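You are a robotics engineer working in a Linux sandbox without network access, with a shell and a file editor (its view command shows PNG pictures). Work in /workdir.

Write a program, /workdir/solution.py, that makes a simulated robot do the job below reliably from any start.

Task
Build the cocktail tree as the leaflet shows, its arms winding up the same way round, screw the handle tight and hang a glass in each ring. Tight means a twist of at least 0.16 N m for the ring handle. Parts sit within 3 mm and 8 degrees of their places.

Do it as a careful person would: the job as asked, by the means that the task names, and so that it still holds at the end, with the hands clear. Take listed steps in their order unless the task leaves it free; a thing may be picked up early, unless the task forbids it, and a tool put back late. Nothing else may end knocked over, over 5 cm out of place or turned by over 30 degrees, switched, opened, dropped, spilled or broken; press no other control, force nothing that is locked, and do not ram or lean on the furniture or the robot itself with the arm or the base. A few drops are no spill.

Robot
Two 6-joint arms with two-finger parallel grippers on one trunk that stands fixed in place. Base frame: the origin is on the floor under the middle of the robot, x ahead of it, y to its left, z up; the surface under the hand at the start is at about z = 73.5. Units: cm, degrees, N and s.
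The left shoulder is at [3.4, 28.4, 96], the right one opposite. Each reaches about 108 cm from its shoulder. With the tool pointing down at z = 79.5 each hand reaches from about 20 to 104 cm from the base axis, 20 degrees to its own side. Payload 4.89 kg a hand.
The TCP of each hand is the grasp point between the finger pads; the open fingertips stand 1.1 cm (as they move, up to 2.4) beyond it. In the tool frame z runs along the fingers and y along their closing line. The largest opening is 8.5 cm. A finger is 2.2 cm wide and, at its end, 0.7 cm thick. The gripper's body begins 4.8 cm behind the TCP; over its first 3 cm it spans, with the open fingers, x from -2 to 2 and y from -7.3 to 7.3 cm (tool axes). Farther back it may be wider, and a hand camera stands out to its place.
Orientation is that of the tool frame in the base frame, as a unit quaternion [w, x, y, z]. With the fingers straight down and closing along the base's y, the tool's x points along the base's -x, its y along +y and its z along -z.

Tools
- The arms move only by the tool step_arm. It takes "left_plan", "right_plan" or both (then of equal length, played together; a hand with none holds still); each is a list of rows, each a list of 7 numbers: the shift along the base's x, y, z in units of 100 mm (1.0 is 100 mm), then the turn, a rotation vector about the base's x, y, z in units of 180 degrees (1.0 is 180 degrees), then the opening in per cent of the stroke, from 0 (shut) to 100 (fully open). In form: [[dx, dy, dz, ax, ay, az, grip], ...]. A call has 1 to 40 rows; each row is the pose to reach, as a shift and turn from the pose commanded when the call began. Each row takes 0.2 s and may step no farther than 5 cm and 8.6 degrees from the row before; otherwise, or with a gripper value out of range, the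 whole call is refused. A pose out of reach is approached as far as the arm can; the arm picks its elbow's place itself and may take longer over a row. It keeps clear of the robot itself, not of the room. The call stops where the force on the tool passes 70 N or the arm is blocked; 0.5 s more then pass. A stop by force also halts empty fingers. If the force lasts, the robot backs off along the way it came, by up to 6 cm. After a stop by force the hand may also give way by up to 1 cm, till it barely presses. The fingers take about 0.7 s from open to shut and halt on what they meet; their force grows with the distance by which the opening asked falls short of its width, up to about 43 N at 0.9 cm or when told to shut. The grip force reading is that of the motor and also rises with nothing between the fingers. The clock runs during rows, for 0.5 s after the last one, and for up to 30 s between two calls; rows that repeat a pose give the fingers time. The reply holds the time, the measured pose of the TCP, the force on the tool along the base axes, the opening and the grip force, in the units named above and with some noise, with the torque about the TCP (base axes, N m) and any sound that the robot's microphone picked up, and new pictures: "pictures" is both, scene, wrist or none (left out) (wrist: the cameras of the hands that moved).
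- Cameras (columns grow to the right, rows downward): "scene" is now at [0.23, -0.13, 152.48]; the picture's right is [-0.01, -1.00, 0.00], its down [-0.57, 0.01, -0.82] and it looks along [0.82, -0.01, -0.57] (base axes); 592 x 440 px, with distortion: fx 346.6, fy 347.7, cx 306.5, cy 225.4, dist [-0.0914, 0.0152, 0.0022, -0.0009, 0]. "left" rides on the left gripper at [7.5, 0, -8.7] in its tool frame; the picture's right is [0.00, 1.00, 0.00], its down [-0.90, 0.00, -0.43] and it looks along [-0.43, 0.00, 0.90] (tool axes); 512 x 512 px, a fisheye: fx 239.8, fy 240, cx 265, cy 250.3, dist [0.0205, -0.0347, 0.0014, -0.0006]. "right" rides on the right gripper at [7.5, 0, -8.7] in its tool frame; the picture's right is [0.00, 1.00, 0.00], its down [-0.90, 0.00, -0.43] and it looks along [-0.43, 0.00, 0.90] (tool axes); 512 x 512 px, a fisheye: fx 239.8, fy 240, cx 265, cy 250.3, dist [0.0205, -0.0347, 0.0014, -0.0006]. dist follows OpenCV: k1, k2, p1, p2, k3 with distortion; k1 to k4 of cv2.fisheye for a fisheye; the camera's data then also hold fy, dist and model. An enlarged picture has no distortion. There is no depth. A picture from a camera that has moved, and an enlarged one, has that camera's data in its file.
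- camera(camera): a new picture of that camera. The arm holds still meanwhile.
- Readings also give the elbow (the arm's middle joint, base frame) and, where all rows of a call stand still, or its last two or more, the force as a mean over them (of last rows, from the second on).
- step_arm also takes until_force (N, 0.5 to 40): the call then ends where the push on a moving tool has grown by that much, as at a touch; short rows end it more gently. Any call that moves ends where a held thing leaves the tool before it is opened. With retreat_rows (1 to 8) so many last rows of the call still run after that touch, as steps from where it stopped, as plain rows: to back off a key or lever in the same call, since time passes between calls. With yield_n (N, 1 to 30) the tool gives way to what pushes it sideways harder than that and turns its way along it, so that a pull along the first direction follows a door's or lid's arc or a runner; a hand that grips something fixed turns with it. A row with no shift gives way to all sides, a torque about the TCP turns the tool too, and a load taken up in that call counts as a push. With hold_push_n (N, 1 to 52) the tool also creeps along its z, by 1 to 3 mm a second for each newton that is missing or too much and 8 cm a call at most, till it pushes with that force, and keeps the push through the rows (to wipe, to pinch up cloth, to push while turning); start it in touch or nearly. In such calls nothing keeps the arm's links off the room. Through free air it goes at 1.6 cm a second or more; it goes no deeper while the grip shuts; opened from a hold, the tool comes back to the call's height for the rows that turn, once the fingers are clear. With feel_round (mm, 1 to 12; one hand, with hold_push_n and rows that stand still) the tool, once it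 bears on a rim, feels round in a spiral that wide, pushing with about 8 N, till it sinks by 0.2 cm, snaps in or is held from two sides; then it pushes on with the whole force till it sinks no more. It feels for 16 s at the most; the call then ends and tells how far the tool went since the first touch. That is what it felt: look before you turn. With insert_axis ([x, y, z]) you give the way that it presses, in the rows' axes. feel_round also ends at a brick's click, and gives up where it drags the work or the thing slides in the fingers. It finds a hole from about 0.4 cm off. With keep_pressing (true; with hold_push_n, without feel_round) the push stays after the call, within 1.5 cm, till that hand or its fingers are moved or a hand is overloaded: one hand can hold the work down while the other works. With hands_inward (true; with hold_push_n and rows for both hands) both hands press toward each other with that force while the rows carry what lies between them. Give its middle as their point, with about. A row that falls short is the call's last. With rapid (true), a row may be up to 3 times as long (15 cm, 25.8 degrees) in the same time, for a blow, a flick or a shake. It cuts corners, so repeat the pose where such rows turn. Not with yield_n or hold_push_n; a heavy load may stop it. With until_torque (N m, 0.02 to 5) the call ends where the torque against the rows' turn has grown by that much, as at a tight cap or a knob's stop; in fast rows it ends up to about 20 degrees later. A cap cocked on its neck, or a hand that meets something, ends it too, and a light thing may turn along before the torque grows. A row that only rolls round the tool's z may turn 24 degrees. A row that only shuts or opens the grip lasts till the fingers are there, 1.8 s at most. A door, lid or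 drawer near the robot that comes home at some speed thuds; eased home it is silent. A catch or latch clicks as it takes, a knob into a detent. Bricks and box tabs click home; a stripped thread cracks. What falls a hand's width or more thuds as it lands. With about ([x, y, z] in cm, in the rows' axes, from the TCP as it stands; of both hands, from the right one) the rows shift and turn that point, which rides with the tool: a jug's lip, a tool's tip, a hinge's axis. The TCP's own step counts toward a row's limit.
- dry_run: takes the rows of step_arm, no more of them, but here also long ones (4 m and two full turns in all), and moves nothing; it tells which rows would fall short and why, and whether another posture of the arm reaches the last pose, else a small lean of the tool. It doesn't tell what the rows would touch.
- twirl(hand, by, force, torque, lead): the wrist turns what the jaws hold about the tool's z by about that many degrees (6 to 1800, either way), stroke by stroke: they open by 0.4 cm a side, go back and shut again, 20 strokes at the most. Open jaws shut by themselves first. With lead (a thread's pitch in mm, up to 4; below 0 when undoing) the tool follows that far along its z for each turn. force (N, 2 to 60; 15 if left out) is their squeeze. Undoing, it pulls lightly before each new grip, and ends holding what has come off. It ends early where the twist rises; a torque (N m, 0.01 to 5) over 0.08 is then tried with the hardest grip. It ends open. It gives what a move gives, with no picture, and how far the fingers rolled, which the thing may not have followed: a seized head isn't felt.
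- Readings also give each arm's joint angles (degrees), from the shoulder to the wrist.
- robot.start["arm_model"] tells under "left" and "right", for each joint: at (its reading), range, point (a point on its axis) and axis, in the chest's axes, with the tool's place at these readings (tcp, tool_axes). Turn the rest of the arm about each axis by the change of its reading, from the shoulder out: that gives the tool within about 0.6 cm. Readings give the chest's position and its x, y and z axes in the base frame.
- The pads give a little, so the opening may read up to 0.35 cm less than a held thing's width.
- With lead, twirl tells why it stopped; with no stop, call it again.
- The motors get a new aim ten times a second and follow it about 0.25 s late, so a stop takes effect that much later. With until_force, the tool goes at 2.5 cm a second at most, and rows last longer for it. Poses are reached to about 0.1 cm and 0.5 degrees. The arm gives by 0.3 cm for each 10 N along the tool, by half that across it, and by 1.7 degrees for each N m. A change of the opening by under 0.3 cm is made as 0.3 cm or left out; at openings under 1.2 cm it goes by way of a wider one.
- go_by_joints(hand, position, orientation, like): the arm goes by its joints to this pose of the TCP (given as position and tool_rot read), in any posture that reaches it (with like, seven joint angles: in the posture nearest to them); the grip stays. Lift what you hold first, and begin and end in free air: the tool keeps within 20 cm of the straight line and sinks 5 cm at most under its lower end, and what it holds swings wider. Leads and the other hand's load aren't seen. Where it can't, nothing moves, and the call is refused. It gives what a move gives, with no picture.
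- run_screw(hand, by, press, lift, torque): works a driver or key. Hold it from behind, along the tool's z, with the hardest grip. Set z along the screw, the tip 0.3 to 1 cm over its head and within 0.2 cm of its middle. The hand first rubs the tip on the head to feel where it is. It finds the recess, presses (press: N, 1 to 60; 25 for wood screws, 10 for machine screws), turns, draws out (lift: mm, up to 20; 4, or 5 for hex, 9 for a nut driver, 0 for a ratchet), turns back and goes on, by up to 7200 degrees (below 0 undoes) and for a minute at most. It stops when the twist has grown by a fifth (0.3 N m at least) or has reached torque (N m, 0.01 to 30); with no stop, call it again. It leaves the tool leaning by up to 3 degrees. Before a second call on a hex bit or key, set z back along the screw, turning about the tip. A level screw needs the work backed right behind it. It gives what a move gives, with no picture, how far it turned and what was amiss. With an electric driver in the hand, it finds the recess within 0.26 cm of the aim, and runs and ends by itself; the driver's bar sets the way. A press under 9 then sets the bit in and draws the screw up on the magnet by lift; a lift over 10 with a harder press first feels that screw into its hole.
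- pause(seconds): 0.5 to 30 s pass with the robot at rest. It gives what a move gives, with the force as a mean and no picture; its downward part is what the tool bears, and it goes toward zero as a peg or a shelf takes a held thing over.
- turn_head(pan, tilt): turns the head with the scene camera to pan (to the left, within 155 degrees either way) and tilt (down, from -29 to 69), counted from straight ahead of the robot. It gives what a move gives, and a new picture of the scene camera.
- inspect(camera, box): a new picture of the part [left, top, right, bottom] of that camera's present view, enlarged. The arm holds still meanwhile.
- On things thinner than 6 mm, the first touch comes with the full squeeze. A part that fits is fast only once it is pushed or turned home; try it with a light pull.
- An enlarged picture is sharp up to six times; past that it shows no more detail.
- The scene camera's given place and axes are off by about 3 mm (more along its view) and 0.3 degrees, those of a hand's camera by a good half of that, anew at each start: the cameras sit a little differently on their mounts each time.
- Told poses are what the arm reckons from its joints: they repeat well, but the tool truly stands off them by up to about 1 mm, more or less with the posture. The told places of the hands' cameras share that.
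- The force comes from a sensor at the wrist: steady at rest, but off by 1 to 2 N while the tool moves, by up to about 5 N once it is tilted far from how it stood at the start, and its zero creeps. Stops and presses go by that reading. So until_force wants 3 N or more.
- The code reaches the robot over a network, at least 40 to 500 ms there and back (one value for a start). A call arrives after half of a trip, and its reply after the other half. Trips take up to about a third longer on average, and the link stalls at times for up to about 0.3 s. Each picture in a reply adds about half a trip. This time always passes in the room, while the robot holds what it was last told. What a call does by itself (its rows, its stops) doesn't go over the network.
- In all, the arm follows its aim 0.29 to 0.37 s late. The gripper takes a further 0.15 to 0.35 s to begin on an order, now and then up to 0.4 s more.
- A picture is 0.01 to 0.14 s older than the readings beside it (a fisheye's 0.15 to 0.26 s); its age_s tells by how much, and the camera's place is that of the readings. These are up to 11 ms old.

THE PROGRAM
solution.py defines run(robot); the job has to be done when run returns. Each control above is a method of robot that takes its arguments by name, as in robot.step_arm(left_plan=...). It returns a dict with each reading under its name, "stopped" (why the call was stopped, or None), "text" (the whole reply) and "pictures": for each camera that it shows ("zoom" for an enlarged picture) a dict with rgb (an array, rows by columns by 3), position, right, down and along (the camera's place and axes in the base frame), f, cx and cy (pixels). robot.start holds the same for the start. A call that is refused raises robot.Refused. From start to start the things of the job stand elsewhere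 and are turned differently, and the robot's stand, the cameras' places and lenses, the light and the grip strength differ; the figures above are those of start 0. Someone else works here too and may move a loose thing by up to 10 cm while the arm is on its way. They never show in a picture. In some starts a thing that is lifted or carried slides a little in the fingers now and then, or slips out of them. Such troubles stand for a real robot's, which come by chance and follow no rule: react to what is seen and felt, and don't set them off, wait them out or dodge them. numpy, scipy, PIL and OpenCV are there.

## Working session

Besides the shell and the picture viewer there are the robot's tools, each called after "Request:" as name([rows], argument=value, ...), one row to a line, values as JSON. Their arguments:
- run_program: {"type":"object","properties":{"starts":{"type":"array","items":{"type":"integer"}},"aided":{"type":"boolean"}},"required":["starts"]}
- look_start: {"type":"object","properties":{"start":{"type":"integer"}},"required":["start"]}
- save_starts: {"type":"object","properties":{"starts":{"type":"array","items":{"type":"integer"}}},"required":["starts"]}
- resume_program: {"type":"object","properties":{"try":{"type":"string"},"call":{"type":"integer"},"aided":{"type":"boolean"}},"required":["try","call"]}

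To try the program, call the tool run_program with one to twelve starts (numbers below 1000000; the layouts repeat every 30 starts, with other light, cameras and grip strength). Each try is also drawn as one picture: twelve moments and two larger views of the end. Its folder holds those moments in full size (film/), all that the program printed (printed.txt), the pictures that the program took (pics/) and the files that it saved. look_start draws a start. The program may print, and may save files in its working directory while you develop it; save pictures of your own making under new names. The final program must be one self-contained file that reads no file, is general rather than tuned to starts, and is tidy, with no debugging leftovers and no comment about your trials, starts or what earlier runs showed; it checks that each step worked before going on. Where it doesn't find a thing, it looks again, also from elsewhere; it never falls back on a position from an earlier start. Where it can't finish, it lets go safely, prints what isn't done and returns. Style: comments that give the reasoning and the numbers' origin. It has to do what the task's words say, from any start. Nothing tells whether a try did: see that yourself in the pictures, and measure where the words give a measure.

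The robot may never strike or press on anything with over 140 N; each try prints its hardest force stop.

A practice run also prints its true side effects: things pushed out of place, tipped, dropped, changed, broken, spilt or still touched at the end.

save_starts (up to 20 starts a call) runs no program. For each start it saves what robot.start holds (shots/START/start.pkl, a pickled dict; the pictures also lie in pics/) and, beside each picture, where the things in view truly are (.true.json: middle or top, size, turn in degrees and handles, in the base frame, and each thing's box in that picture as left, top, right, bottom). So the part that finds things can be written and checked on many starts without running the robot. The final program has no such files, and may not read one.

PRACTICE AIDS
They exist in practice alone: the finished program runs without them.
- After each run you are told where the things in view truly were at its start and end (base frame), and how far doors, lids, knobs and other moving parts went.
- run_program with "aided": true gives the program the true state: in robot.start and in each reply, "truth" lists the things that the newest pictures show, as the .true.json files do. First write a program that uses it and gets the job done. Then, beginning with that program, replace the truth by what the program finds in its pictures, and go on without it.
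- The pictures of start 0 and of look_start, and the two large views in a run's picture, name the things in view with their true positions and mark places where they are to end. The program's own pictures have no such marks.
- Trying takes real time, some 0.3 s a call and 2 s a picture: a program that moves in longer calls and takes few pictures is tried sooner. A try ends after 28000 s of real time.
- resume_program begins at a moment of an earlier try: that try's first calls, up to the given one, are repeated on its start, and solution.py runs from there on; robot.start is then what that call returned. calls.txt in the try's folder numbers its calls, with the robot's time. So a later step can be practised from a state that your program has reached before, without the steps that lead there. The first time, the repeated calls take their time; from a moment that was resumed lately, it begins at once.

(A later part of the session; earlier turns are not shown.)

```bash
cd /workdir && ls && wc -l src/*.py && diff -r tmp/src_032 src | head -500
```

```text
build.sh
dev_hook.py
devlib.py
kin.py
lib_dev.py
measure.py
measure2.py
measure3.py
mkdev.sh
mont.py
pics
runs
shots
show.sh
solution.py
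src
start0
t_close.py
t_dbg.py
t_kin.py
t_plan.py
t_survey.py
tmp
  359 src/1_shapes.py
  260 src/2_vision.py
  336 src/3_motion.py
  695 src/4_job.py
 1650 total
diff -r tmp/src_032/1_shapes.py src/1_shapes.py
190a191,195
> # How a toppled part is taken: how high on its axis, its least width there, how far past the axis
> # the fingertips go, and how far the hand may bank about the axis till one of them meets the mat.
> Hold = namedtuple('Hold', 'height least_width depth bank')
> 
> 
196c201
<     hold: for parts that can topple, where on its axis it is then taken and its least width there.
---
>     guises: ways to move it that leave it looking the same, and offer another grip.
202c207
<         self.detail, self.standing = detail or self, self
---
>         self.detail, self.standing, self.guises = detail or self, self, [Thing(self, np.zeros(3))]
219c224
<         rot, (hold, least_width) = Rotation.from_euler('zy', [roll, tilt], degrees=True).as_matrix(), standing.hold
---
>         rot, hold = Rotation.from_euler('zy', [roll, tilt], degrees=True).as_matrix(), standing.hold
222,224c227,228
<         # The fingertips reach 1 cm past the hold, or as near to the mat as they can.
<         held = Kind(standing.name, standing.solids, width=width, bite=standing.height - hold + 1)
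<         self.inside = Thing(held, [-hold * rot[0, 2], 0, -outline[:, 2].min()], rot)
---
>         held = Kind(standing.name, standing.solids, width=width, bite=standing.height - hold.height + hold.depth)
>         self.inside = Thing(held, [-hold.height * rot[0, 2], 0, -outline[:, 2].min()], rot)
227c231,232
<         self.bite = self.height - max(self.inside.world(UP * hold)[2] - 1, 0.15)
---
>         pivot = self.inside.world(UP * hold.height)
>         self.bite = self.height - max(pivot[2] - hold.depth, 0.15)
229c234,240
<         self.least_width = held.least_width = least_width
---
>         self.least_width = held.least_width = hold.least_width
>         if hold.bank and tilt > 75:
>             # A banked hand reaches farther, and stays clear of what stands on one side.
>             rolls = Rotation.from_rotvec(np.outer([hold.bank, -hold.bank], heading(0.0)), degrees=True)
>             self.guises += [Thing(self, pivot - turn @ pivot, turn) for turn in rolls.as_matrix()]
>             if len(standing.solids) == 1:    # a plain tube can be taken by either end
>                 self.guises += [guise.carried(self.middle * [2, 0, 0], spin(180)) for guise in self.guises]
327c338
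<               'dark', width=3.2, bite=2.4, hold=(6.2, 3.2))
---
>               'dark', width=3.2, bite=2.4, hold=Hold(6.2, 3.2, 0.7, 19))
337c348
<               'brass', period=180, width=2.6, bite=5.85, hold=(3.95, 0.78))
---
>               'brass', period=180, width=2.6, bite=5.85, hold=Hold(3.95, 0.78, 1.0, 0))
340c351
<              width=5.4, bite=2.1, hold=(9.1, 5.4))
---
>              width=5.4, bite=2.1, hold=Hold(9.1, 5.4, 1.0, 27))
diff -r tmp/src_032/3_motion.py src/3_motion.py
2,4c2,5
< # Motion. A pose is [x, y, z, yaw, lean]. The fingers always close along a level line, square to
< # the yaw. At lean 0 they point down; a positive lean swings their tips towards the yaw and puts
< # the hand's camera underneath, a negative one swings them away and puts the camera on top.
---
> # Motion. A pose is [x, y, z, yaw, lean, bank]. The fingers close square to the yaw. At lean 0 they
> # point down; a positive lean swings their tips towards the yaw and puts the hand's camera
> # underneath, a negative one swings them away and puts the camera on top. A bank tilts their
> # closing line, which is level for all but lying things.
6,7c7,8
< RISE = np.array([0.0, 0.0, 1.0, 0.0, 0.0])
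< POSE_WEIGHTS = np.array([1, 1, 1, 0.3, 0.3])    # a degree swings the wrist by about 0.3 cm
---
> RISE = np.array([0.0, 0.0, 1.0, 0.0, 0.0, 0.0])
> POSE_WEIGHTS = np.array([1, 1, 1, 0.3, 0.3, 0.3])    # a degree swings the wrist by about 0.3 cm
24,25c25,27
<     yaw, lean = pose[..., 3], np.radians(pose[..., 4:])
<     along, across = heading(yaw) * np.sin(lean) - UP * np.cos(lean), heading(yaw + 90)
---
>     yaw, lean, bank = pose[..., 3], np.radians(pose[..., 4:5]), np.radians(pose[..., 5:])
>     across = heading(yaw + 90) * np.cos(bank) + UP * np.sin(bank)
>     along = heading(yaw) * np.sin(lean) - np.cross(heading(yaw), across) * np.cos(lean)
47c49
<     """Poses that take an upright thing from these yaws.
---
>     """Poses that take a thing from these yaws.
56,57c58,60
<     places = thing.place + UP * (kind.height - kind.bite + dip) - ahead * heading(yaws)
<     return np.concatenate([places, yaws[..., None], np.full_like(yaws, lean)[..., None]], -1)
---
>     places = thing.world(UP * (kind.height - kind.bite + dip)) - ahead * heading(yaws)
>     banks = np.degrees(np.arcsin(heading(yaws - 90) @ thing.rot[:, 2]))
>     return np.concatenate([places, np.stack([yaws, np.full_like(yaws, lean), banks], -1)], -1)
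113c116
<         self.rest = np.r_[self.shoulder + [42, 14 * self.outward, 8], 0, 0]
---
>         self.rest = np.r_[self.shoulder + [42, 14 * self.outward, 8], 0, 0, 0]
150,151c153,155
<         lean = np.degrees(np.arctan2(rot[:, 2] @ heading(yaw), -rot[2, 2]))
<         self.pose = self.unwound(np.r_[self.place, yaw, lean])
---
>         lean, bank = np.degrees(np.arcsin([rot[:, 2] @ heading(yaw), rot[2, 1]]))
>         # A bank under 3 degrees is only the arm giving way, and is not to be kept up.
>         self.pose = self.unwound(np.r_[self.place, yaw, lean, bank * (abs(bank) > 3)])
178c182
<         return np.r_[pose[:3], plane + roll + wrap(pose[3] - plane - roll), pose[4]]
---
>         return np.r_[pose[:3], plane + roll + wrap(pose[3] - plane - roll), pose[4:]]
246c250
<             aside = dice.uniform([-45, -35, -5, -60, -25], [10, 35, 35, 60, 25]) * dice.random() ** 0.5
---
>             aside = dice.uniform([-45, -35, -5, -60, -25, 0], [10, 35, 35, 60, 25, 0]) * dice.random() ** 0.5
308c312
<         pose = np.array([0, 0, 0, 0, np.degrees(np.arctan2(-axis[0], -axis[2]))])
---
>         pose = np.array([0, 0, 0, 0, np.degrees(np.arctan2(-axis[0], -axis[2])), 0])
diff -r tmp/src_032/4_job.py src/4_job.py
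21d20
< HAND_SPAN = 15.0      # across the open hand's knuckles
32c31
< Carry = namedtuple('Carry', 'merit gap hand thing goal lean take_yaw give_yaw')
---
> Carry = namedtuple('Carry', 'merit gap hand thing guise goal lean take_yaw give_yaw')
48,49c47,48
<     shift = 2.9 * heading(poses[..., 3]) * np.sign(poses[..., 4:] + 38)
<     return poses + np.concatenate([shift, 0 * shift[..., :2]], -1)
---
>     shift = 2.9 * heading(poses[..., 3]) * np.sign(poses[..., 4:5] + 38)
>     return poses + np.concatenate([shift, 0 * shift], -1)
94c93
<             hand.travel(np.r_[middle + [-10, 22 * hand.outward, 38], 0, 15], self.room())
---
>             hand.travel(np.r_[middle + [-10, 22 * hand.outward, 38], 0, 15, 0], self.room())
166c165
<             poses = np.array([[0, 0, 0, plane + yaw, lean] for yaw, lean in
---
>             poses = np.array([[0, 0, 0, plane + yaw, lean, 0] for yaw, lean in
256c255
<             gap = hand.clearance(poses.reshape(-1, 5), room, thing.kind.width + JAW_GAP).reshape(len(poses), -1)
---
>             gap = hand.clearance(np.vstack(poses), room, thing.kind.width + JAW_GAP).reshape(len(poses), -1)
264,265c263,265
<             for hand, lean in itertools.product(hands or self.hands, leans):
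<                 take, take_roll = gaps(hand, thing, lean, room, kind.bite + HOVER)
---
>             for hand, lean, guise in itertools.product(hands or self.hands, leans, kind.guises):
>                 same = guise.carried(thing.place, thing.rot)
>                 take, take_roll = gaps(hand, same, lean, room, kind.bite + HOVER)
278,279c278,279
<                 # Of equally roomy ways, the plainest: little lean, little turning, the nearer hand.
<                 merit = (both - 0.002 * np.abs(take_roll[:, None] - give_roll) - 0.01 * abs(lean)
---
>                 # Of equally roomy ways, the plainest: little slant, little turning, the nearer hand.
>                 merit = (both - 0.01 * abs(lean) - 0.08 * guise.tilt - 0.002 * np.abs(take_roll[:, None] - give_roll)
283,284c283,284
<                     yield Carry(merit[i, j], both[i, j], hand, thing, goal, lean,
<                                 thing.yaw + YAWS[i], goal.yaw + YAWS[j])
---
>                     yield Carry(merit[i, j], both[i, j], hand, thing, guise, goal, lean,
>                                 same.yaw + YAWS[i], goal.yaw + YAWS[j])
317c317,318
<         hand.travel(grip_poses(thing, carry.take_yaw, carry.lean) + hover, self.room())
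---
>         pose = grip_poses(carry.guise.carried(thing.place, thing.rot), carry.take_yaw, carry.lean)
>         hand.travel(pose + hover, self.room())
319,320c320,322
<         pose = grip_poses(seen, carry.take_yaw + wrap(seen.yaw - thing.yaw), carry.lean)
<         self.grip(hand, seen, pose)
---
>         same = carry.guise.carried(seen.place, seen.rot)
>         pose = grip_poses(same, carry.take_yaw + wrap(seen.yaw - thing.yaw), carry.lean)
>         self.grip(hand, same, pose)
321a324
>         hand.source = seen, pose[3]
336c339
<         hand.load, hand.source = thing.seen_from(hand.place, hand.rot), (thing, pose[3])
---
>         hand.load = thing.seen_from(hand.place, hand.rot)
398c401,402
<                 self.put_down(carry.hand, spot, None if kind.period == 360 else carry.give_yaw)
---
>                 carry.hand.source = spot, None if kind.period == 360 else carry.give_yaw
>                 self.put_down(carry.hand, *carry.hand.source)
422a427,428
>         nearest = Room([thing], self.mat, self.area).nearest
> 
424c430,434
<             return Room([thing], self.mat, self.area).nearest.query(other.skin)[0].min()
---
>             return nearest.query(other.skin)[0].min()
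> 
>         def hinders(other, margin=0.0):
>             # The fingers need 4.5 cm beside what they take, and the hand widens upward by 45 degrees.
>             return distance(other) < 4.5 + other.kind.height + margin
427c437,438
<             return distance(spot) > HAND_SPAN and level_distance(spot.place, self.base.place) > ARM_LENGTH + 8
---
>             from_post = level_distance(spot.place, self.base.place)
>             return not hinders(spot, 2) and from_post > ARM_LENGTH + spot.kind.radius + 4
429c440
<         near = [other for other in self.loose if other is not thing and distance(other) < HAND_SPAN]
---
>         near = [other for other in self.loose if other is not thing and hinders(other)]
438c449
<         for _ in range(8):
---
>         for _ in range(12):
462c473
<         shift = shifts[np.argmax(hand.posture(top + np.c_[shifts, 0 * shifts[:, :2]])[0] > 2.3)]
---
>         shift = shifts[np.argmax(hand.posture(top + np.c_[shifts, 0 * shifts])[0] > 2.3)]
```

```bash
cd /workdir && cat src/1_shapes.py
```

```text
"""Build the cocktail tree, screw its handle tight and hang the five glasses.

The leaflet's order, from the marble base up its five-sided post: the long sleeve, an arm
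pointing at the builder, four times a short spacer and an arm a fifth of a turn further
counter-clockwise (seen from above), the top collar, the ring handle, a glass in each ring.

Things are found by fitting the outlines of their known shapes to the pictures: roughly with
the head camera, then closely with the camera of the hand that takes them.
Units: cm, degrees and N, in the robot's base frame.
"""
import itertools
from collections import Counter, namedtuple

import cv2
import numpy as np
from scipy.ndimage import map_coordinates
from scipy.spatial import cKDTree
from scipy.spatial.transform import Rotation

UP = np.array([0.0, 0.0, 1.0])


class Setback(Exception):
    """A step went wrong in a way that a fresh look and another attempt may mend."""


def unit(v):
    return v / np.maximum(np.linalg.norm(v, axis=-1, keepdims=True), 1e-9)


def heading(angle):
    """Level unit vector(s) at this angle from the base's x."""
    a = np.radians(angle)
    return np.stack([np.cos(a), np.sin(a), np.zeros_like(a)], -1)


def bearing(v):
    return np.degrees(np.arctan2(v[1], v[0]))


def wrap(angle, period=360.0):
    return (angle + period / 2) % period - period / 2


def spin(angle):
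    """Matrix of a turn about the vertical."""
    return Rotation.from_rotvec(UP * np.radians(angle)).as_matrix()


def level_distance(a, b):
    return np.linalg.norm((np.asarray(a) - b)[..., :2], axis=-1)


# ---------------------------------------------------------------------------------------------
# Shapes. A solid tells its edges as seen from an eye (points with tangents, `gap` apart), which
# points lie inside it (to hide edges), and points on its skin (to keep the hands clear of it).

SKIN_DEPTH = 0.025    # points this close under a surface count as outside: no edge hides itself


def line(a, b, gap):
    count = max(2, int(np.linalg.norm(b - a) / gap))
    share = (np.arange(count)[:, None] + 0.5) / count
    return a + (b - a) * share, np.tile(unit(b - a), (count, 1))


def pentagon(radius, z):
    """Corners (the first one twice) of a pentagon with a flat side towards +x."""
    return radius * heading(36.0 + 72 * np.arange(6)) + UP * z


def loop(radius, z, five_sided, gap):
    if five_sided:
        return [line(a, b, gap) for a, b in itertools.pairwise(pentagon(radius, z))]
    angles = np.linspace(0, 360, max(8, int(2 * np.pi * radius / gap)), endpoint=False)
    return [(radius * heading(angles) + UP * z, heading(angles + 90))]


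class Column:
    """Upright round or five-sided solid. Profile and bore list (radius, z) from the bottom up."""

    def __init__(self, profile, bore=(), five_sided=False, five_sided_bore=False, x=0.0):
        self.profile, self.bore = np.array(profile, float), np.array(bore, float)
        self.five_sided, self.five_sided_bore = five_sided, five_sided_bore
        self.centre = np.array([x, 0.0, 0.0])

    def edges(self, eye, gap):
        eye = eye - self.centre
        found = [e for r, z in self.profile for e in loop(r, z, self.five_sided, gap)]
        found += [e for r, z in self.bore for e in loop(r, z, self.five_sided_bore, gap)]
        for (r0, z0), (r1, z1) in itertools.pairwise(self.profile):
            if self.five_sided:
                sides = 36.0 + 72 * np.arange(5)
            else:
                # A cone's outline runs where the sight lines touch its section at eye level.
                cosine = (r0 + (r1 - r0) * (eye[2] - z0) / (z1 - z0)) / (np.hypot(*eye[:2]) + 1e-6)
                half = np.degrees(np.arccos(np.clip(cosine, -1, 1)))
                sides = bearing(eye) + np.array([half, -half]) if abs(cosine) < 0.97 else []
            found += [line(r0 * heading(a) + UP * z0, r1 * heading(a) + UP * z1, gap) for a in sides]
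        return [(points + self.centre, tangents) for points, tangents in found]

    def contains(self, points):
        points = points - self.centre
        z = points[..., 2]

        def radius(five_sided):
            if five_sided:
                return (points @ heading(72.0 * np.arange(5)).T).max(-1) / np.cos(np.radians(36))
            return np.hypot(points[..., 0], points[..., 1])

        outer = np.interp(z, self.profile[:, 1], self.profile[:, 0], left=0, right=0)
        inside = radius(self.five_sided) < outer - SKIN_DEPTH
        if len(self.bore):
            inner = np.interp(z, self.bore[:, 1], self.bore[:, 0])
            inside &= radius(self.five_sided_bore) > inner + SKIN_DEPTH
        return inside

    def skin(self):
        low, high = self.profile[[0, -1], 1]
        levels = np.linspace(low, high, 2 + int(high - low))
        radii = np.interp(levels, self.profile[:, 1], self.profile[:, 0])
        return np.vstack([loop(r, z, False, 1.1)[0][0] for r, z in zip(radii, levels)]) + self.centre


class Bar:
    """Level bar along x, resting on z = 0."""

    def __init__(self, start, end, half_width, height):
        self.low, self.high = np.array([start, -half_width, 0]), np.array([end, half_width, height])

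    def edges(self, eye, gap):
        return [line(np.array([self.low[0], y, z]), np.array([self.high[0], y, z]), gap)
                for y in (self.low[1], self.high[1]) for z in (0, self.high[2])]

    def contains(self, points):
        return ((points > self.low + SKIN_DEPTH) & (points < self.high - SKIN_DEPTH)).all(-1)

    def skin(self):
        return np.vstack([points for points, _ in self.edges(None, 1.0)])


class Hoop:
    """Ring of round wire, standing in the x-z plane."""

    def __init__(self, radius, wire, z):
        self.radius, self.wire, self.centre = radius, wire, UP * z

    def core(self, gap):
        points, tangents = loop(self.radius, 0, False, gap)[0]
        return points[:, [0, 2, 1]] + self.centre, tangents[:, [0, 2, 1]]

    def edges(self, eye, gap):
        points, tangents = self.core(gap)
        sights = unit(points - eye)
        across = unit(np.cross(tangents, sights)) * self.wire
        found = [(points + across, tangents), (points - across, tangents)]
        # Seen edgewise, the ring ends in two round caps, where the wire runs along the sight line.
        along = (tangents * sights).sum(1)
        for end in (along.argmin(), along.argmax()):
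            plane = np.array([unit(across[end]), np.cross(sights[end], unit(across[end]))])
            rim, rim_tangents = loop(self.wire, 0, False, gap)[0]
            found.append((points[end] + rim[:, :2] @ plane, rim_tangents[:, :2] @ plane))
        return found

    def contains(self, points):
        x, y, z = np.moveaxis(points - self.centre, -1, 0)
        return np.hypot(np.hypot(x, z) - self.radius, y) < self.wire - 2 * SKIN_DEPTH

    def skin(self):
        points, _ = self.core(1.0)
        return self.centre + (points - self.centre) * (1 + self.wire / self.radius)


class Fitted:
    """One solid of a part, in the frame of the whole that the part belongs to."""

    def __init__(self, solid, part):
        self.solid, self.part = solid, part

    def edges(self, eye, gap):
        return [(self.part.world(points), tangents @ self.part.rot.T)
                for points, tangents in self.solid.edges(self.part.local(eye), gap)]

    def contains(self, points):
        return self.solid.contains(self.part.local(points))

    def skin(self):
        return self.part.world(self.solid.skin())


# How a toppled part is taken: how high on its axis, its least width there, how far past the axis
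# the fingertips go, and how far the hand may bank about the axis till one of them meets the mat.
Hold = namedtuple('Hold', 'height least_width depth bank')


class Kind:
    """A kind of part; its origin is the middle of its underside.

    period: the turn after which it looks the same (0: round). width: across the grip.
    bite: how far below its top the fingertips reach. detail: the piece that close-ups show.
    guises: ways to move it that leave it looking the same, and offer another grip.
    """

    def __init__(self, name, solids, colour=None, period=0, width=0.0, bite=0.0, detail=None, hold=None):
        self.name, self.solids, self.colour, self.period = name, solids, colour, period
        self.width, self.least_width, self.bite, self.hold = width, width, bite, hold
        self.detail, self.standing, self.guises = detail or self, self, [Thing(self, np.zeros(3))]
        self.skin = np.vstack([solid.skin() for solid in solids])
        low, high = self.skin.min(0), self.skin.max(0)
        self.height, self.middle = high[2], (low + high) / 2
        self.size = np.linalg.norm(self.skin - self.middle, axis=1).max()
        if isinstance(solids[0], Column):
            self.radius, (rim, top) = solids[0].profile[:, 0].max(), solids[0].profile[-1]
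            self.face = 0.8 * rim * heading(np.arange(0, 360, 30.0)) + UP * top    # shows its colour


class Fallen(Kind):
    """A part that leans or lies with its top towards +x, rolled about its own axis.

    The origin is on the mat, under where it is taken. `inside` is the part proper in this frame.
    """

    def __init__(self, standing, tilt, roll=90.0):
        rot, hold = Rotation.from_euler('zy', [roll, tilt], degrees=True).as_matrix(), standing.hold
        outline, _ = Thing(standing, np.zeros(3), rot).outline(np.array([1000.0, 0, 0]), 0.2)
        width = 2 * np.abs(outline[:, 1]).max()
        held = Kind(standing.name, standing.solids, width=width, bite=standing.height - hold.height + hold.depth)
        self.inside = Thing(held, [-hold.height * rot[0, 2], 0, -outline[:, 2].min()], rot)
        super().__init__(f'fallen {standing.name}', [Fitted(solid, self.inside) for solid in standing.solids],
                         standing.colour, period=360, width=width)
        pivot = self.inside.world(UP * hold.height)
        self.bite = self.height - max(pivot[2] - hold.depth, 0.15)
        self.standing, self.radius, self.face = standing, standing.radius, self.inside.world(0.6 * standing.face)
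        self.least_width = held.least_width = hold.least_width
        if hold.bank and tilt > 75:
            # A banked hand reaches farther, and stays clear of what stands on one side.
            rolls = Rotation.from_rotvec(np.outer([hold.bank, -hold.bank], heading(0.0)), degrees=True)
            self.guises += [Thing(self, pivot - turn @ pivot, turn) for turn in rolls.as_matrix()]
            if len(standing.solids) == 1:    # a plain tube can be taken by either end
                self.guises += [guise.carried(self.middle * [2, 0, 0], spin(180)) for guise in self.guises]


def in_sight(points, eye, bodies):
    """Which points none of the bodies hides from the eye."""
    seen = np.ones(len(points), bool)
    for body in bodies:
        seen[seen] = ~body.hides(points[seen], eye)
    return seen


class Thing:
    """A part of some kind, at a place and turned by a rotation matrix."""

    def __init__(self, kind, place, rot=np.eye(3), score=0.0):
        self.kind, self.place, self.rot, self.score = kind, np.array(place, float), rot, score

    @property
    def yaw(self):
        return bearing(self.rot[:, 0])

    @property
    def tilt(self):
        return np.degrees(np.arccos(min(1.0, self.rot[2, 2])))

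    @property
    def middle(self):
        return self.world(self.kind.middle)

    @property
    def skin(self):
        return self.world(self.kind.skin)

    def world(self, points):
        return points @ self.rot.T + self.place

    def local(self, points):
        return (points - self.place) @ self.rot

    def shifted(self, shift):
        return Thing(self.kind, self.place + shift, self.rot, self.score)

    def carried(self, place, rot):
        """This thing, given in some frame, when that frame stands at place and rot."""
        return Thing(self.kind, rot @ self.place + place, rot @ self.rot, self.score)

    def seen_from(self, place, rot):
        """This thing in the frame that stands at place and rot."""
        return self.carried(-place @ rot, rot.T)

    def hides(self, points, eye):
        """Which points the eye cannot see for this thing."""
        sight = unit(eye - points)
        along = ((self.middle - points) * sight).sum(1)
        miss = np.linalg.norm(points + sight * along[:, None] - self.middle, axis=1)
        near = (miss < self.kind.size + 0.5) & (along > -self.kind.size)
        hidden = np.zeros(len(points), bool)
        if near.any():
            # Fine steps next to the point, where its own body is, then even ones across the thing.
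            across = along[near, None] + np.arange(-self.kind.size, self.kind.size, 0.25)
            close = np.tile([0.08, 0.16, 0.28], (near.sum(), 1))
            steps = np.hstack([close, np.maximum(across, 0.08)])
            probes = self.local(points[near, None] + sight[near, None] * steps[..., None])
            hidden[near] = np.any([solid.contains(probes).any(1) for solid in self.kind.solids], 0)
        return hidden

    def outline(self, eye, gap, others=()):
        """Points and tangents of the edges that the eye sees, with others in the way."""
        edges = [e for solid in self.kind.solids for e in solid.edges(self.local(eye), gap)]
        points = self.world(np.vstack([e[0] for e in edges]))
        tangents = np.vstack([e[1] for e in edges]) @ self.rot.T
        # An edge that runs along the sight line has no direction in the picture.
        seen = np.linalg.norm(np.cross(tangents, unit(points - eye)), axis=1) > 0.25
        seen[seen] = in_sight(points[seen], eye, [self, *others])
        return points[seen], tangents[seen]


# The kit's measures, read from enlarged pictures of the hand cameras.
BASE_HEIGHT = 2.65
POST_TOP = 23.7       # above the mat; the threaded stud begins here
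STUD_TOP = 25.9
POST_RADIUS = 0.855   # to its corners; the arms' holes are 0.03 wider, the spacers' 0.05
ARM_LENGTH = 8.5      # from the hub's axis to the middle of the ring
RING_HEIGHT = 0.5
GLASS_DROP = 7.05     # a glass's cone meets the ring's bore this far above its foot

STUD = Column([(0.385, POST_TOP), (0.385, STUD_TOP - 0.1), (0.29, STUD_TOP)])
ARM_HUB = Column([(1.6, 0), (1.6, 2)], [(0.885, 0), (0.885, 2)], five_sided_bore=True)
ARM_RING = Column([(2.55, 0), (2.55, RING_HEIGHT)], [(2.1, 0), (2.1, RING_HEIGHT)], x=ARM_LENGTH)

POST_END = Kind('post', [Column([(POST_RADIUS, POST_TOP - 0.5), (0.48, POST_TOP)], five_sided=True), STUD],
                period=72)
HUB = Kind('hub', [ARM_HUB, Bar(1.6, 2.6, 0.36, RING_HEIGHT)], period=360)

BASE = Kind('base', [Column([(7, 0.45), (7, 2.25), (6.6, BASE_HEIGHT)]),
                     Column([(0.8, BASE_HEIGHT), (0.8, POST_TOP - 0.4)]), STUD],
            'white', width=1.55, bite=5.2, detail=POST_END)
SLEEVE = Kind('long sleeve', [Column([(1.6, 0), (1.6, 7.5)], [(0.9, 7.38), (1.02, 7.5)])],
              'dark', width=3.2, bite=2.4, hold=Hold(6.2, 3.2, 0.7, 19))
SPACER = Kind('short spacer', [Column([(1.6, 0), (1.6, 1)], [(0.9, 0.12), (1.02, 1)])],
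              'dark', width=3.2, bite=0.86)
# The fingertips stay 0.2 above the spoke, so the hub can be taken from any side.
ARM = Kind('ring arm', [ARM_HUB, Bar(1.6, 6.0, 0.36, RING_HEIGHT), ARM_RING],
           'brass', period=360, width=3.2, bite=1.3, detail=HUB)
COLLAR = Kind('top collar', [Column([(1.8, 0), (1.8, 0.8)], [(0.44, 0.08), (0.47, 0.8)])],
              'white', width=3.6, bite=0.66)
# Taken by its round hub, which centres it; the ring stands edgewise between the fingers.
HANDLE = Kind('ring handle', [Column([(1.28, 0), (1.28, 1.48), (0.88, 2.17)]), Hoop(2.07, 0.39, 3.95)],
              'brass', period=180, width=2.6, bite=5.85, hold=Hold(3.95, 0.78, 1.0, 0))
FOOT = Kind('foot', [Column([(1.92, 0.1), (0.55, 0.55)]), Column([(0.37, 0.55), (0.37, 3.5)])])
GLASS = Kind('glass', [Column([(0.4, 3.5), (2.7, 8.3), (2.7, 10)], [(0, 3.8), (2.5, 10)]), *FOOT.solids],
             width=5.4, bite=2.1, hold=Hold(9.1, 5.4, 1.0, 27))
RING = Kind('ring', [Column(ARM_RING.profile, ARM_RING.bore)])
PEG = Kind('peg', [Column([(0.35, 0), (0.35, 1)])])    # fixed in the mat; the handle comes standing on it

# A toppled glass rests on its foot's rim and its bowl, the handle on its hub and its ring.
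FALLEN = [Fallen(SLEEVE, 90), Fallen(GLASS, 84.6), Fallen(HANDLE, 101)]

STACK = [SLEEVE, ARM] + [SPACER, ARM] * 4 + [COLLAR]
KIT = STACK + [HANDLE] + [GLASS] * 5
```

```bash
cd /workdir && cat src/2_vision.py
```

```text
# ---------------------------------------------------------------------------------------------
# Vision

DIRECTIONS = 12       # edge directions told apart when searching
# An outline scores about 0.6 where it lies on its thing and 0.1 on bare mat. What is hidden or off
# the picture counts in between, so that it neither proves nor disproves anything.
UNSEEN = 0.3


class Picture:
    """An enlarged (so undistorted) picture and its edges. `others` are known to be in view."""

    def __init__(self, shot, mount_error=np.zeros(3), others=()):
        self.rgb, self.others = shot['rgb'], list(others)
        self.eye = np.asarray(shot['position']) + mount_error
        self.axes = np.array([shot['right'], shot['down'], shot['along']])
        self.focal, self.centre = shot['f'], np.array([shot['cx'], shot['cy']])
        self.limit = np.array(self.rgb.shape[1::-1]) - 1
        self.smooth = cv2.GaussianBlur(self.rgb.astype(np.float32), (0, 0), 1.0)
        # Logarithms make edges independent of exposure and colour cast; the 40 calms dark grain.
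        tone = np.log(self.smooth + 40)
        gx, gy = (cv2.Sobel(tone, cv2.CV_32F, *order) / 8 for order in ((1, 0), (0, 1)))
        self.tensor = (gx * gx - gy * gy).sum(2), 2 * (gx * gy).sum(2)
        # The calmest quarter of the picture shows the grain; an edge has to stand out from it.
        self.faint = max(0.010, 3.0 * np.percentile(np.hypot(*self.tensor), 25) ** 0.5)
        self.maps = {}

    def project(self, points):
        local = (points - self.eye) @ self.axes.T
        return local[..., :2] / np.maximum(local[..., 2:], 0.1) * self.focal + self.centre

    def scale(self, point):
        """Pixels per cm at a point."""
        return self.focal / ((point - self.eye) @ self.axes[2])

    def shows(self, pixels, border=0):
        return ((pixels >= border) & (pixels <= self.limit - border)).all(-1)

    def off_centre(self, point):
        return np.linalg.norm(self.project(point) - self.limit / 2)

    def normals(self, points, tangents):
        along = unit(self.project(points + 0.01 * tangents) - self.project(points))
        return np.stack([-along[:, 1], along[:, 0]], 1)

    def strength(self, angle, pixels=None):
        """Contrast across an edge whose normal has this angle, less the contrast along it."""
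        a, b = self.tensor if pixels is None else (
            map_coordinates(t, [pixels[..., 1], pixels[..., 0]], order=1) for t in self.tensor)
        return np.sqrt(np.maximum(a * np.cos(2 * angle) + b * np.sin(2 * angle), 0))

    def edge_maps(self, slack):
        """For each direction, how sure (0 to 1) an edge is within `slack` pixels."""
        if slack not in self.maps:
            disc = cv2.getStructuringElement(cv2.MORPH_ELLIPSE, (2 * slack + 1,) * 2)
            maps = []
            for k in range(DIRECTIONS):
                strength = self.strength(np.pi * k / DIRECTIONS).astype(np.float32)
                sure = strength ** 2 / (strength ** 2 + (1.5 * self.faint) ** 2)
                # Where edges crowd (print, wood grain), one more of them proves little.
                sure = np.maximum(sure - 0.6 * cv2.blur(sure, (8 * slack + 13,) * 2), 0)
                maps.append(cv2.GaussianBlur(cv2.dilate(sure, disc), (0, 0), 0.5 * slack))
            self.maps[slack] = np.array(maps)
        return self.maps[slack]

    def colour_mask(self, colour):
        """Pixels of a part's colour, judged against the grey mat."""
        if colour not in self.maps:
            tone = np.log(self.smooth + 5)
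            cast = np.abs(tone - tone[..., 1:2]).max(2)
            grey = (cast < 0.25) & (self.smooth[..., 1] > 60) & (self.smooth[..., 1] < 215)
            mat = np.median(tone[grey], 0) if grey.any() else np.median(tone)
            red, green, blue = np.moveaxis(tone - mat, 2, 0)
            self.maps.update(dark=green < -0.35,
                             white=(green > 0.15) & (blue - green > -0.2),
                             brass=(blue - green < -0.3) & (red - green < 0.6 * (green - blue)))
        return self.maps[colour]

    def sample(self, image, points, *layer):
        """The image's values at the points."""
        pixels = self.project(points)
        column, row = np.moveaxis(np.clip(np.rint(pixels), 0, self.limit).astype(int), -1, 0)
        return np.where(self.shows(pixels), image[(*layer, row, column)], UNSEEN)


def match(picture, thing, shifts, slack, count=120, others=None):
    """How well the thing's outline lies on edges (0 to 1) at each shift, within slack (cm)."""
    points, tangents = thing.outline(picture.eye, np.clip(thing.kind.size / 12, 0.15, 0.6))
    some = np.linspace(0, len(points) - 1, min(count, len(points))).astype(int)
    points, normals = points[some], picture.normals(points[some], tangents[some])
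    seen = in_sight(points, picture.eye, picture.others if others is None else others)
    direction = np.rint(np.arctan2(normals[:, 1], normals[:, 0]) / np.pi * DIRECTIONS).astype(int) % DIRECTIONS
    maps = picture.edge_maps(max(1, round(slack * picture.scale(thing.middle))))
    return np.concatenate([np.where(seen, picture.sample(maps, points + batch[:, None], direction), UNSEEN).mean(1)
                           for batch in np.array_split(shifts, 1 + len(shifts) // 4000)])


def grid(half_x, half_y, step):
    """Level shifts that fill a rectangle about the origin."""
    x, y = (step * np.arange(-int(half / step), int(half / step) + 1) for half in (half_x, half_y))
    return np.stack(np.meshgrid(x, y, [0.0]), -1).reshape(-1, 3)


def search(picture, thing, reach, step, turns=(0,), rises=(0,)):
    """The best match for a thing within `reach` of where it is thought to be."""
    shifts = np.vstack([grid(reach, reach, step) + UP * rise for rise in rises])
    best = Thing(thing.kind, thing.place, thing.rot, -1.0)
    for turn in turns:
        turned = Thing(thing.kind, thing.place, spin(turn) @ thing.rot)
        scores = match(picture, turned, shifts, 0.5 * step)
        if scores.max() > best.score:
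            best = Thing(thing.kind, thing.place + shifts[scores.argmax()], turned.rot, scores.max())
    return best


def edge_offsets(picture, points, normals, reach):
    """Pixels from each point to the best edge along its normal, and whether there is one."""
    steps = np.arange(-np.ceil(reach) - 1, np.ceil(reach) + 1.1, 0.5)
    probes = picture.project(points)[:, None] + steps[:, None] * normals[:, None]
    strength = picture.strength(np.arctan2(normals[:, 1:], normals[:, :1]), probes)
    before, here, after = strength[:, :-2], strength[:, 1:-1], strength[:, 2:]
    # Any clear ridge counts nearly as much as the strongest, so the nearest tends to win.
    merit = ((here >= before) & (here > after) & (here > picture.faint)) * (
        here / (here + 3 * picture.faint) * np.exp(-0.5 * (steps[1:-1] / reach) ** 2))
    index = np.arange(len(points)), merit.argmax(1)
    bend = np.minimum(before[index] - 2 * here[index] + after[index], -1e-9)
    between = np.clip(0.5 * (before[index] - after[index]) / bend, -0.5, 0.5)
    return steps[1:-1][index[1]] + 0.5 * between, merit[index] > 0


def refine(pictures, thing, slack, rise=0.0, tilt=0.0):
    """Pull the outline onto the edges, starting within `slack` of them.

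    rise (cm) and tilt (degrees) tell how far the thing may differ in height and from its present
    axis. The result's score is the share of the outline that lies on an edge.
    """
    start, kind = thing, thing.kind
    # Expected spread of shift and turn; the edges' own is taken as 0.1 cm, as their errors go together.
    spread = np.maximum([1, 1, rise, *np.radians([tilt, tilt, 10 if kind.period else 0])], 1e-5)
    for reach in slack * np.array([1, 1, 0.7, 0.5, 0.35, 0.25, 0.15, 0.15]):
        rows, offsets, weights, close = [], [], [], []
        for picture in pictures:
            scale = picture.scale(thing.middle)
            points, tangents = thing.outline(picture.eye, max(0.06, 6 / scale), picture.others)
            shown = picture.shows(picture.project(points), 4)
            points, normals = points[shown], picture.normals(points[shown], tangents[shown])
            pixels = max(reach * scale, 2.5)
            offset, found = edge_offsets(picture, points, normals, pixels)
            moved = picture.project(points[:, None] + 0.01 * np.eye(3)) - picture.project(points)[:, None]
            slope = (moved * normals[:, None]).sum(2) / (0.01 * scale)
            rows.append(np.hstack([slope, np.cross(points - thing.middle, slope)]))
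            offsets.append(offset / scale)
            weights.append(found / (1 + (2 * offset / pixels) ** 2) ** 2)
            close.append(found & (np.abs(offset) < max(1.5, 0.02 * scale)))
        rows, offsets, weights, close = map(np.concatenate, (rows, offsets, weights, close))
        if len(rows) < 20:
            return Thing(kind, start.place, start.rot, 0.0)
        gone = np.r_[thing.middle - start.middle, Rotation.from_matrix(thing.rot @ start.rot.T).as_rotvec()]
        weighted = rows.T * weights / 0.1 ** 2
        step = np.linalg.solve(weighted @ rows + np.diag(spread ** -2), weighted @ offsets - gone / spread ** 2)
        rot = Rotation.from_rotvec(step[3:]).as_matrix() @ thing.rot
        thing = Thing(kind, thing.middle + step[:3] - rot @ kind.middle, rot, close.mean())
    return thing


def locate(picture, thing, reach, turn=0.0, rise=0.0, tilt=0.0):
    """Search a close picture for the thing, within reach and rise (cm) and turn (degrees)."""
    step = max(0.05, reach / 12)
    turn_step = np.degrees(1.5 * step / thing.kind.size) if thing.kind.period else 0.0
    turns = np.linspace(-turn, turn, 1 + 2 * int(np.ceil(turn / turn_step))) if turn_step else (0,)
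    found = search(picture, thing, reach, step, turns, 0.3 * np.arange(-int(rise / 0.3), int(rise / 0.3) + 1))
    if step > 0.1:
        found = search(picture, found, step, step / 3, {-0.4 * turn_step, 0, 0.4 * turn_step})
    return refine([picture], found, 0.12, rise, tilt)


def crowded(thing, others):
    """Whether the thing would stand where another one is."""
    return any(level_distance(thing.place, other.place) < 0.8 * (thing.kind.radius + other.kind.radius)
               for other in others)


def find_upset(picture, thing, height):
    """Search a close picture for a thing that may rest near its place, at this height, in any way."""
    standing, place, tries = thing.kind.standing, [*thing.middle[:2], height], []
    for tilt, roll in itertools.product(range(12, 109, 12), range(0, standing.period or 1, 30)):
        kind = Fallen(standing, tilt, roll)
        turns = np.linspace(0, 360, 1 + int(24 * np.sin(np.radians(tilt))), endpoint=False)
        tries.append(search(picture, Thing(kind, place), 2.5 + level_distance(kind.middle, 0), 0.4, turns))
    fits = [refine([picture], refine([picture], seen, 0.3, 0.3, 8), 0.12, 0.3, 8)
            for seen in sorted(tries, key=lambda seen: -seen.score)[:8]]
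    seen = max(fits, key=lambda seen: seen.score)
    part = seen.kind.inside.carried(seen.place, seen.rot)
    upright = locate(picture, Thing(standing, place), 2.5, standing.period / 2)
    if part.tilt < 5 or upright.score > seen.score:
        return upright
    roll, tilt, direction = Rotation.from_matrix(part.rot).as_euler('zyz', degrees=True)
    kind = Fallen(standing, tilt, roll)
    return Thing(kind, part.place - spin(direction) @ kind.inside.place, spin(direction), seen.score)


def coloured(picture, thing, shifts):
    """The share of the thing's face that has its colour, at each shift."""
    faces = thing.world(thing.kind.face) + shifts[:, None]
    return picture.sample(picture.colour_mask(thing.kind.colour), faces).mean(1)


def settle(picture, thing, reach):
    """Fit a thing that is within `reach` and a few degrees in a wide picture, and score it."""
    kind, here = thing.kind, np.zeros((1, 3))
    thing = search(picture, thing, reach, 0.15, np.arange(-6, 7, 2) if kind.period else (0,))
    thing = refine([picture], thing, 0.2)
    thing.score = match(picture, thing, here, 0.08, 200)[0]
    if kind.colour:
        thing.score *= min(1.0, coloured(picture, thing, here)[0] / 0.7)
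    return thing


def candidates(picture, kind, area, height, most):
    """The likeliest things of a kind in an area of the table."""
    turns = np.arange(0, kind.period or 1, 8.0)
    # What stands is first sought by its round hub alone; what lies has to be tried at every turn.
    shape, probes, step = (kind, turns, 0.5) if isinstance(kind, Fallen) else (
        Kind('hub', kind.solids[:1]) if kind.period else kind, [0], 0.25)
    places = np.r_[area.mean(0), height] + grid(*(area[1] - area[0]) / 2, step)
    places = places[picture.shows(picture.project(places + kind.middle[2] * UP))]
    if kind.colour:
        # Colour rules out nearly all places before the outline is tried.
        shares = [coloured(picture, Thing(kind, np.zeros(3), spin(turn)), places) for turn in probes]
        places = places[np.max(shares, 0) > 0.55]
    if not len(places):
        return []
    middle, found = places.mean(0), []
    scores = np.max([match(picture, Thing(shape, middle, spin(turn)), places - middle, 0.5 * step, 60, others=())
                     for turn in probes], 0)
    while len(found) < most and len(places) and scores.max() > UNSEEN:
        thing = Thing(kind, places[scores.argmax()])
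        rest = level_distance(places, thing.place) > 1.6 * kind.radius
        places, scores = places[rest], scores[rest]
        centre = thing.place[None] + kind.middle[2] * UP
        if not crowded(thing, picture.others) and in_sight(centre, picture.eye, picture.others)[0]:
            found.append(settle(picture, search(picture, thing, 0.5, 0.25, turns), 0.3))
    return found


def take_stock(pictures, wanted, area, height, least):
    """The best matches, of at least this score, for the wanted kinds and counts, upright or fallen."""
    found = []
    # Large and plain things first, as what is found hides what lies behind it.
    for kind in (BASE, SLEEVE, ARM, HANDLE, COLLAR, SPACER, GLASS, *FALLEN):
        best, count = [], wanted[kind.standing] - sum(thing.kind.standing is kind.standing for thing in found)
        offered = [thing for picture in pictures if count
                   for thing in candidates(picture, kind, area, height, count + 2)]
        for thing in sorted(offered, key=lambda thing: -thing.score):
            if len(best) < count and thing.score > least and not crowded(thing, best):
                best.append(thing)
        for picture in pictures:
            picture.others += best
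        found += best
    return found
```

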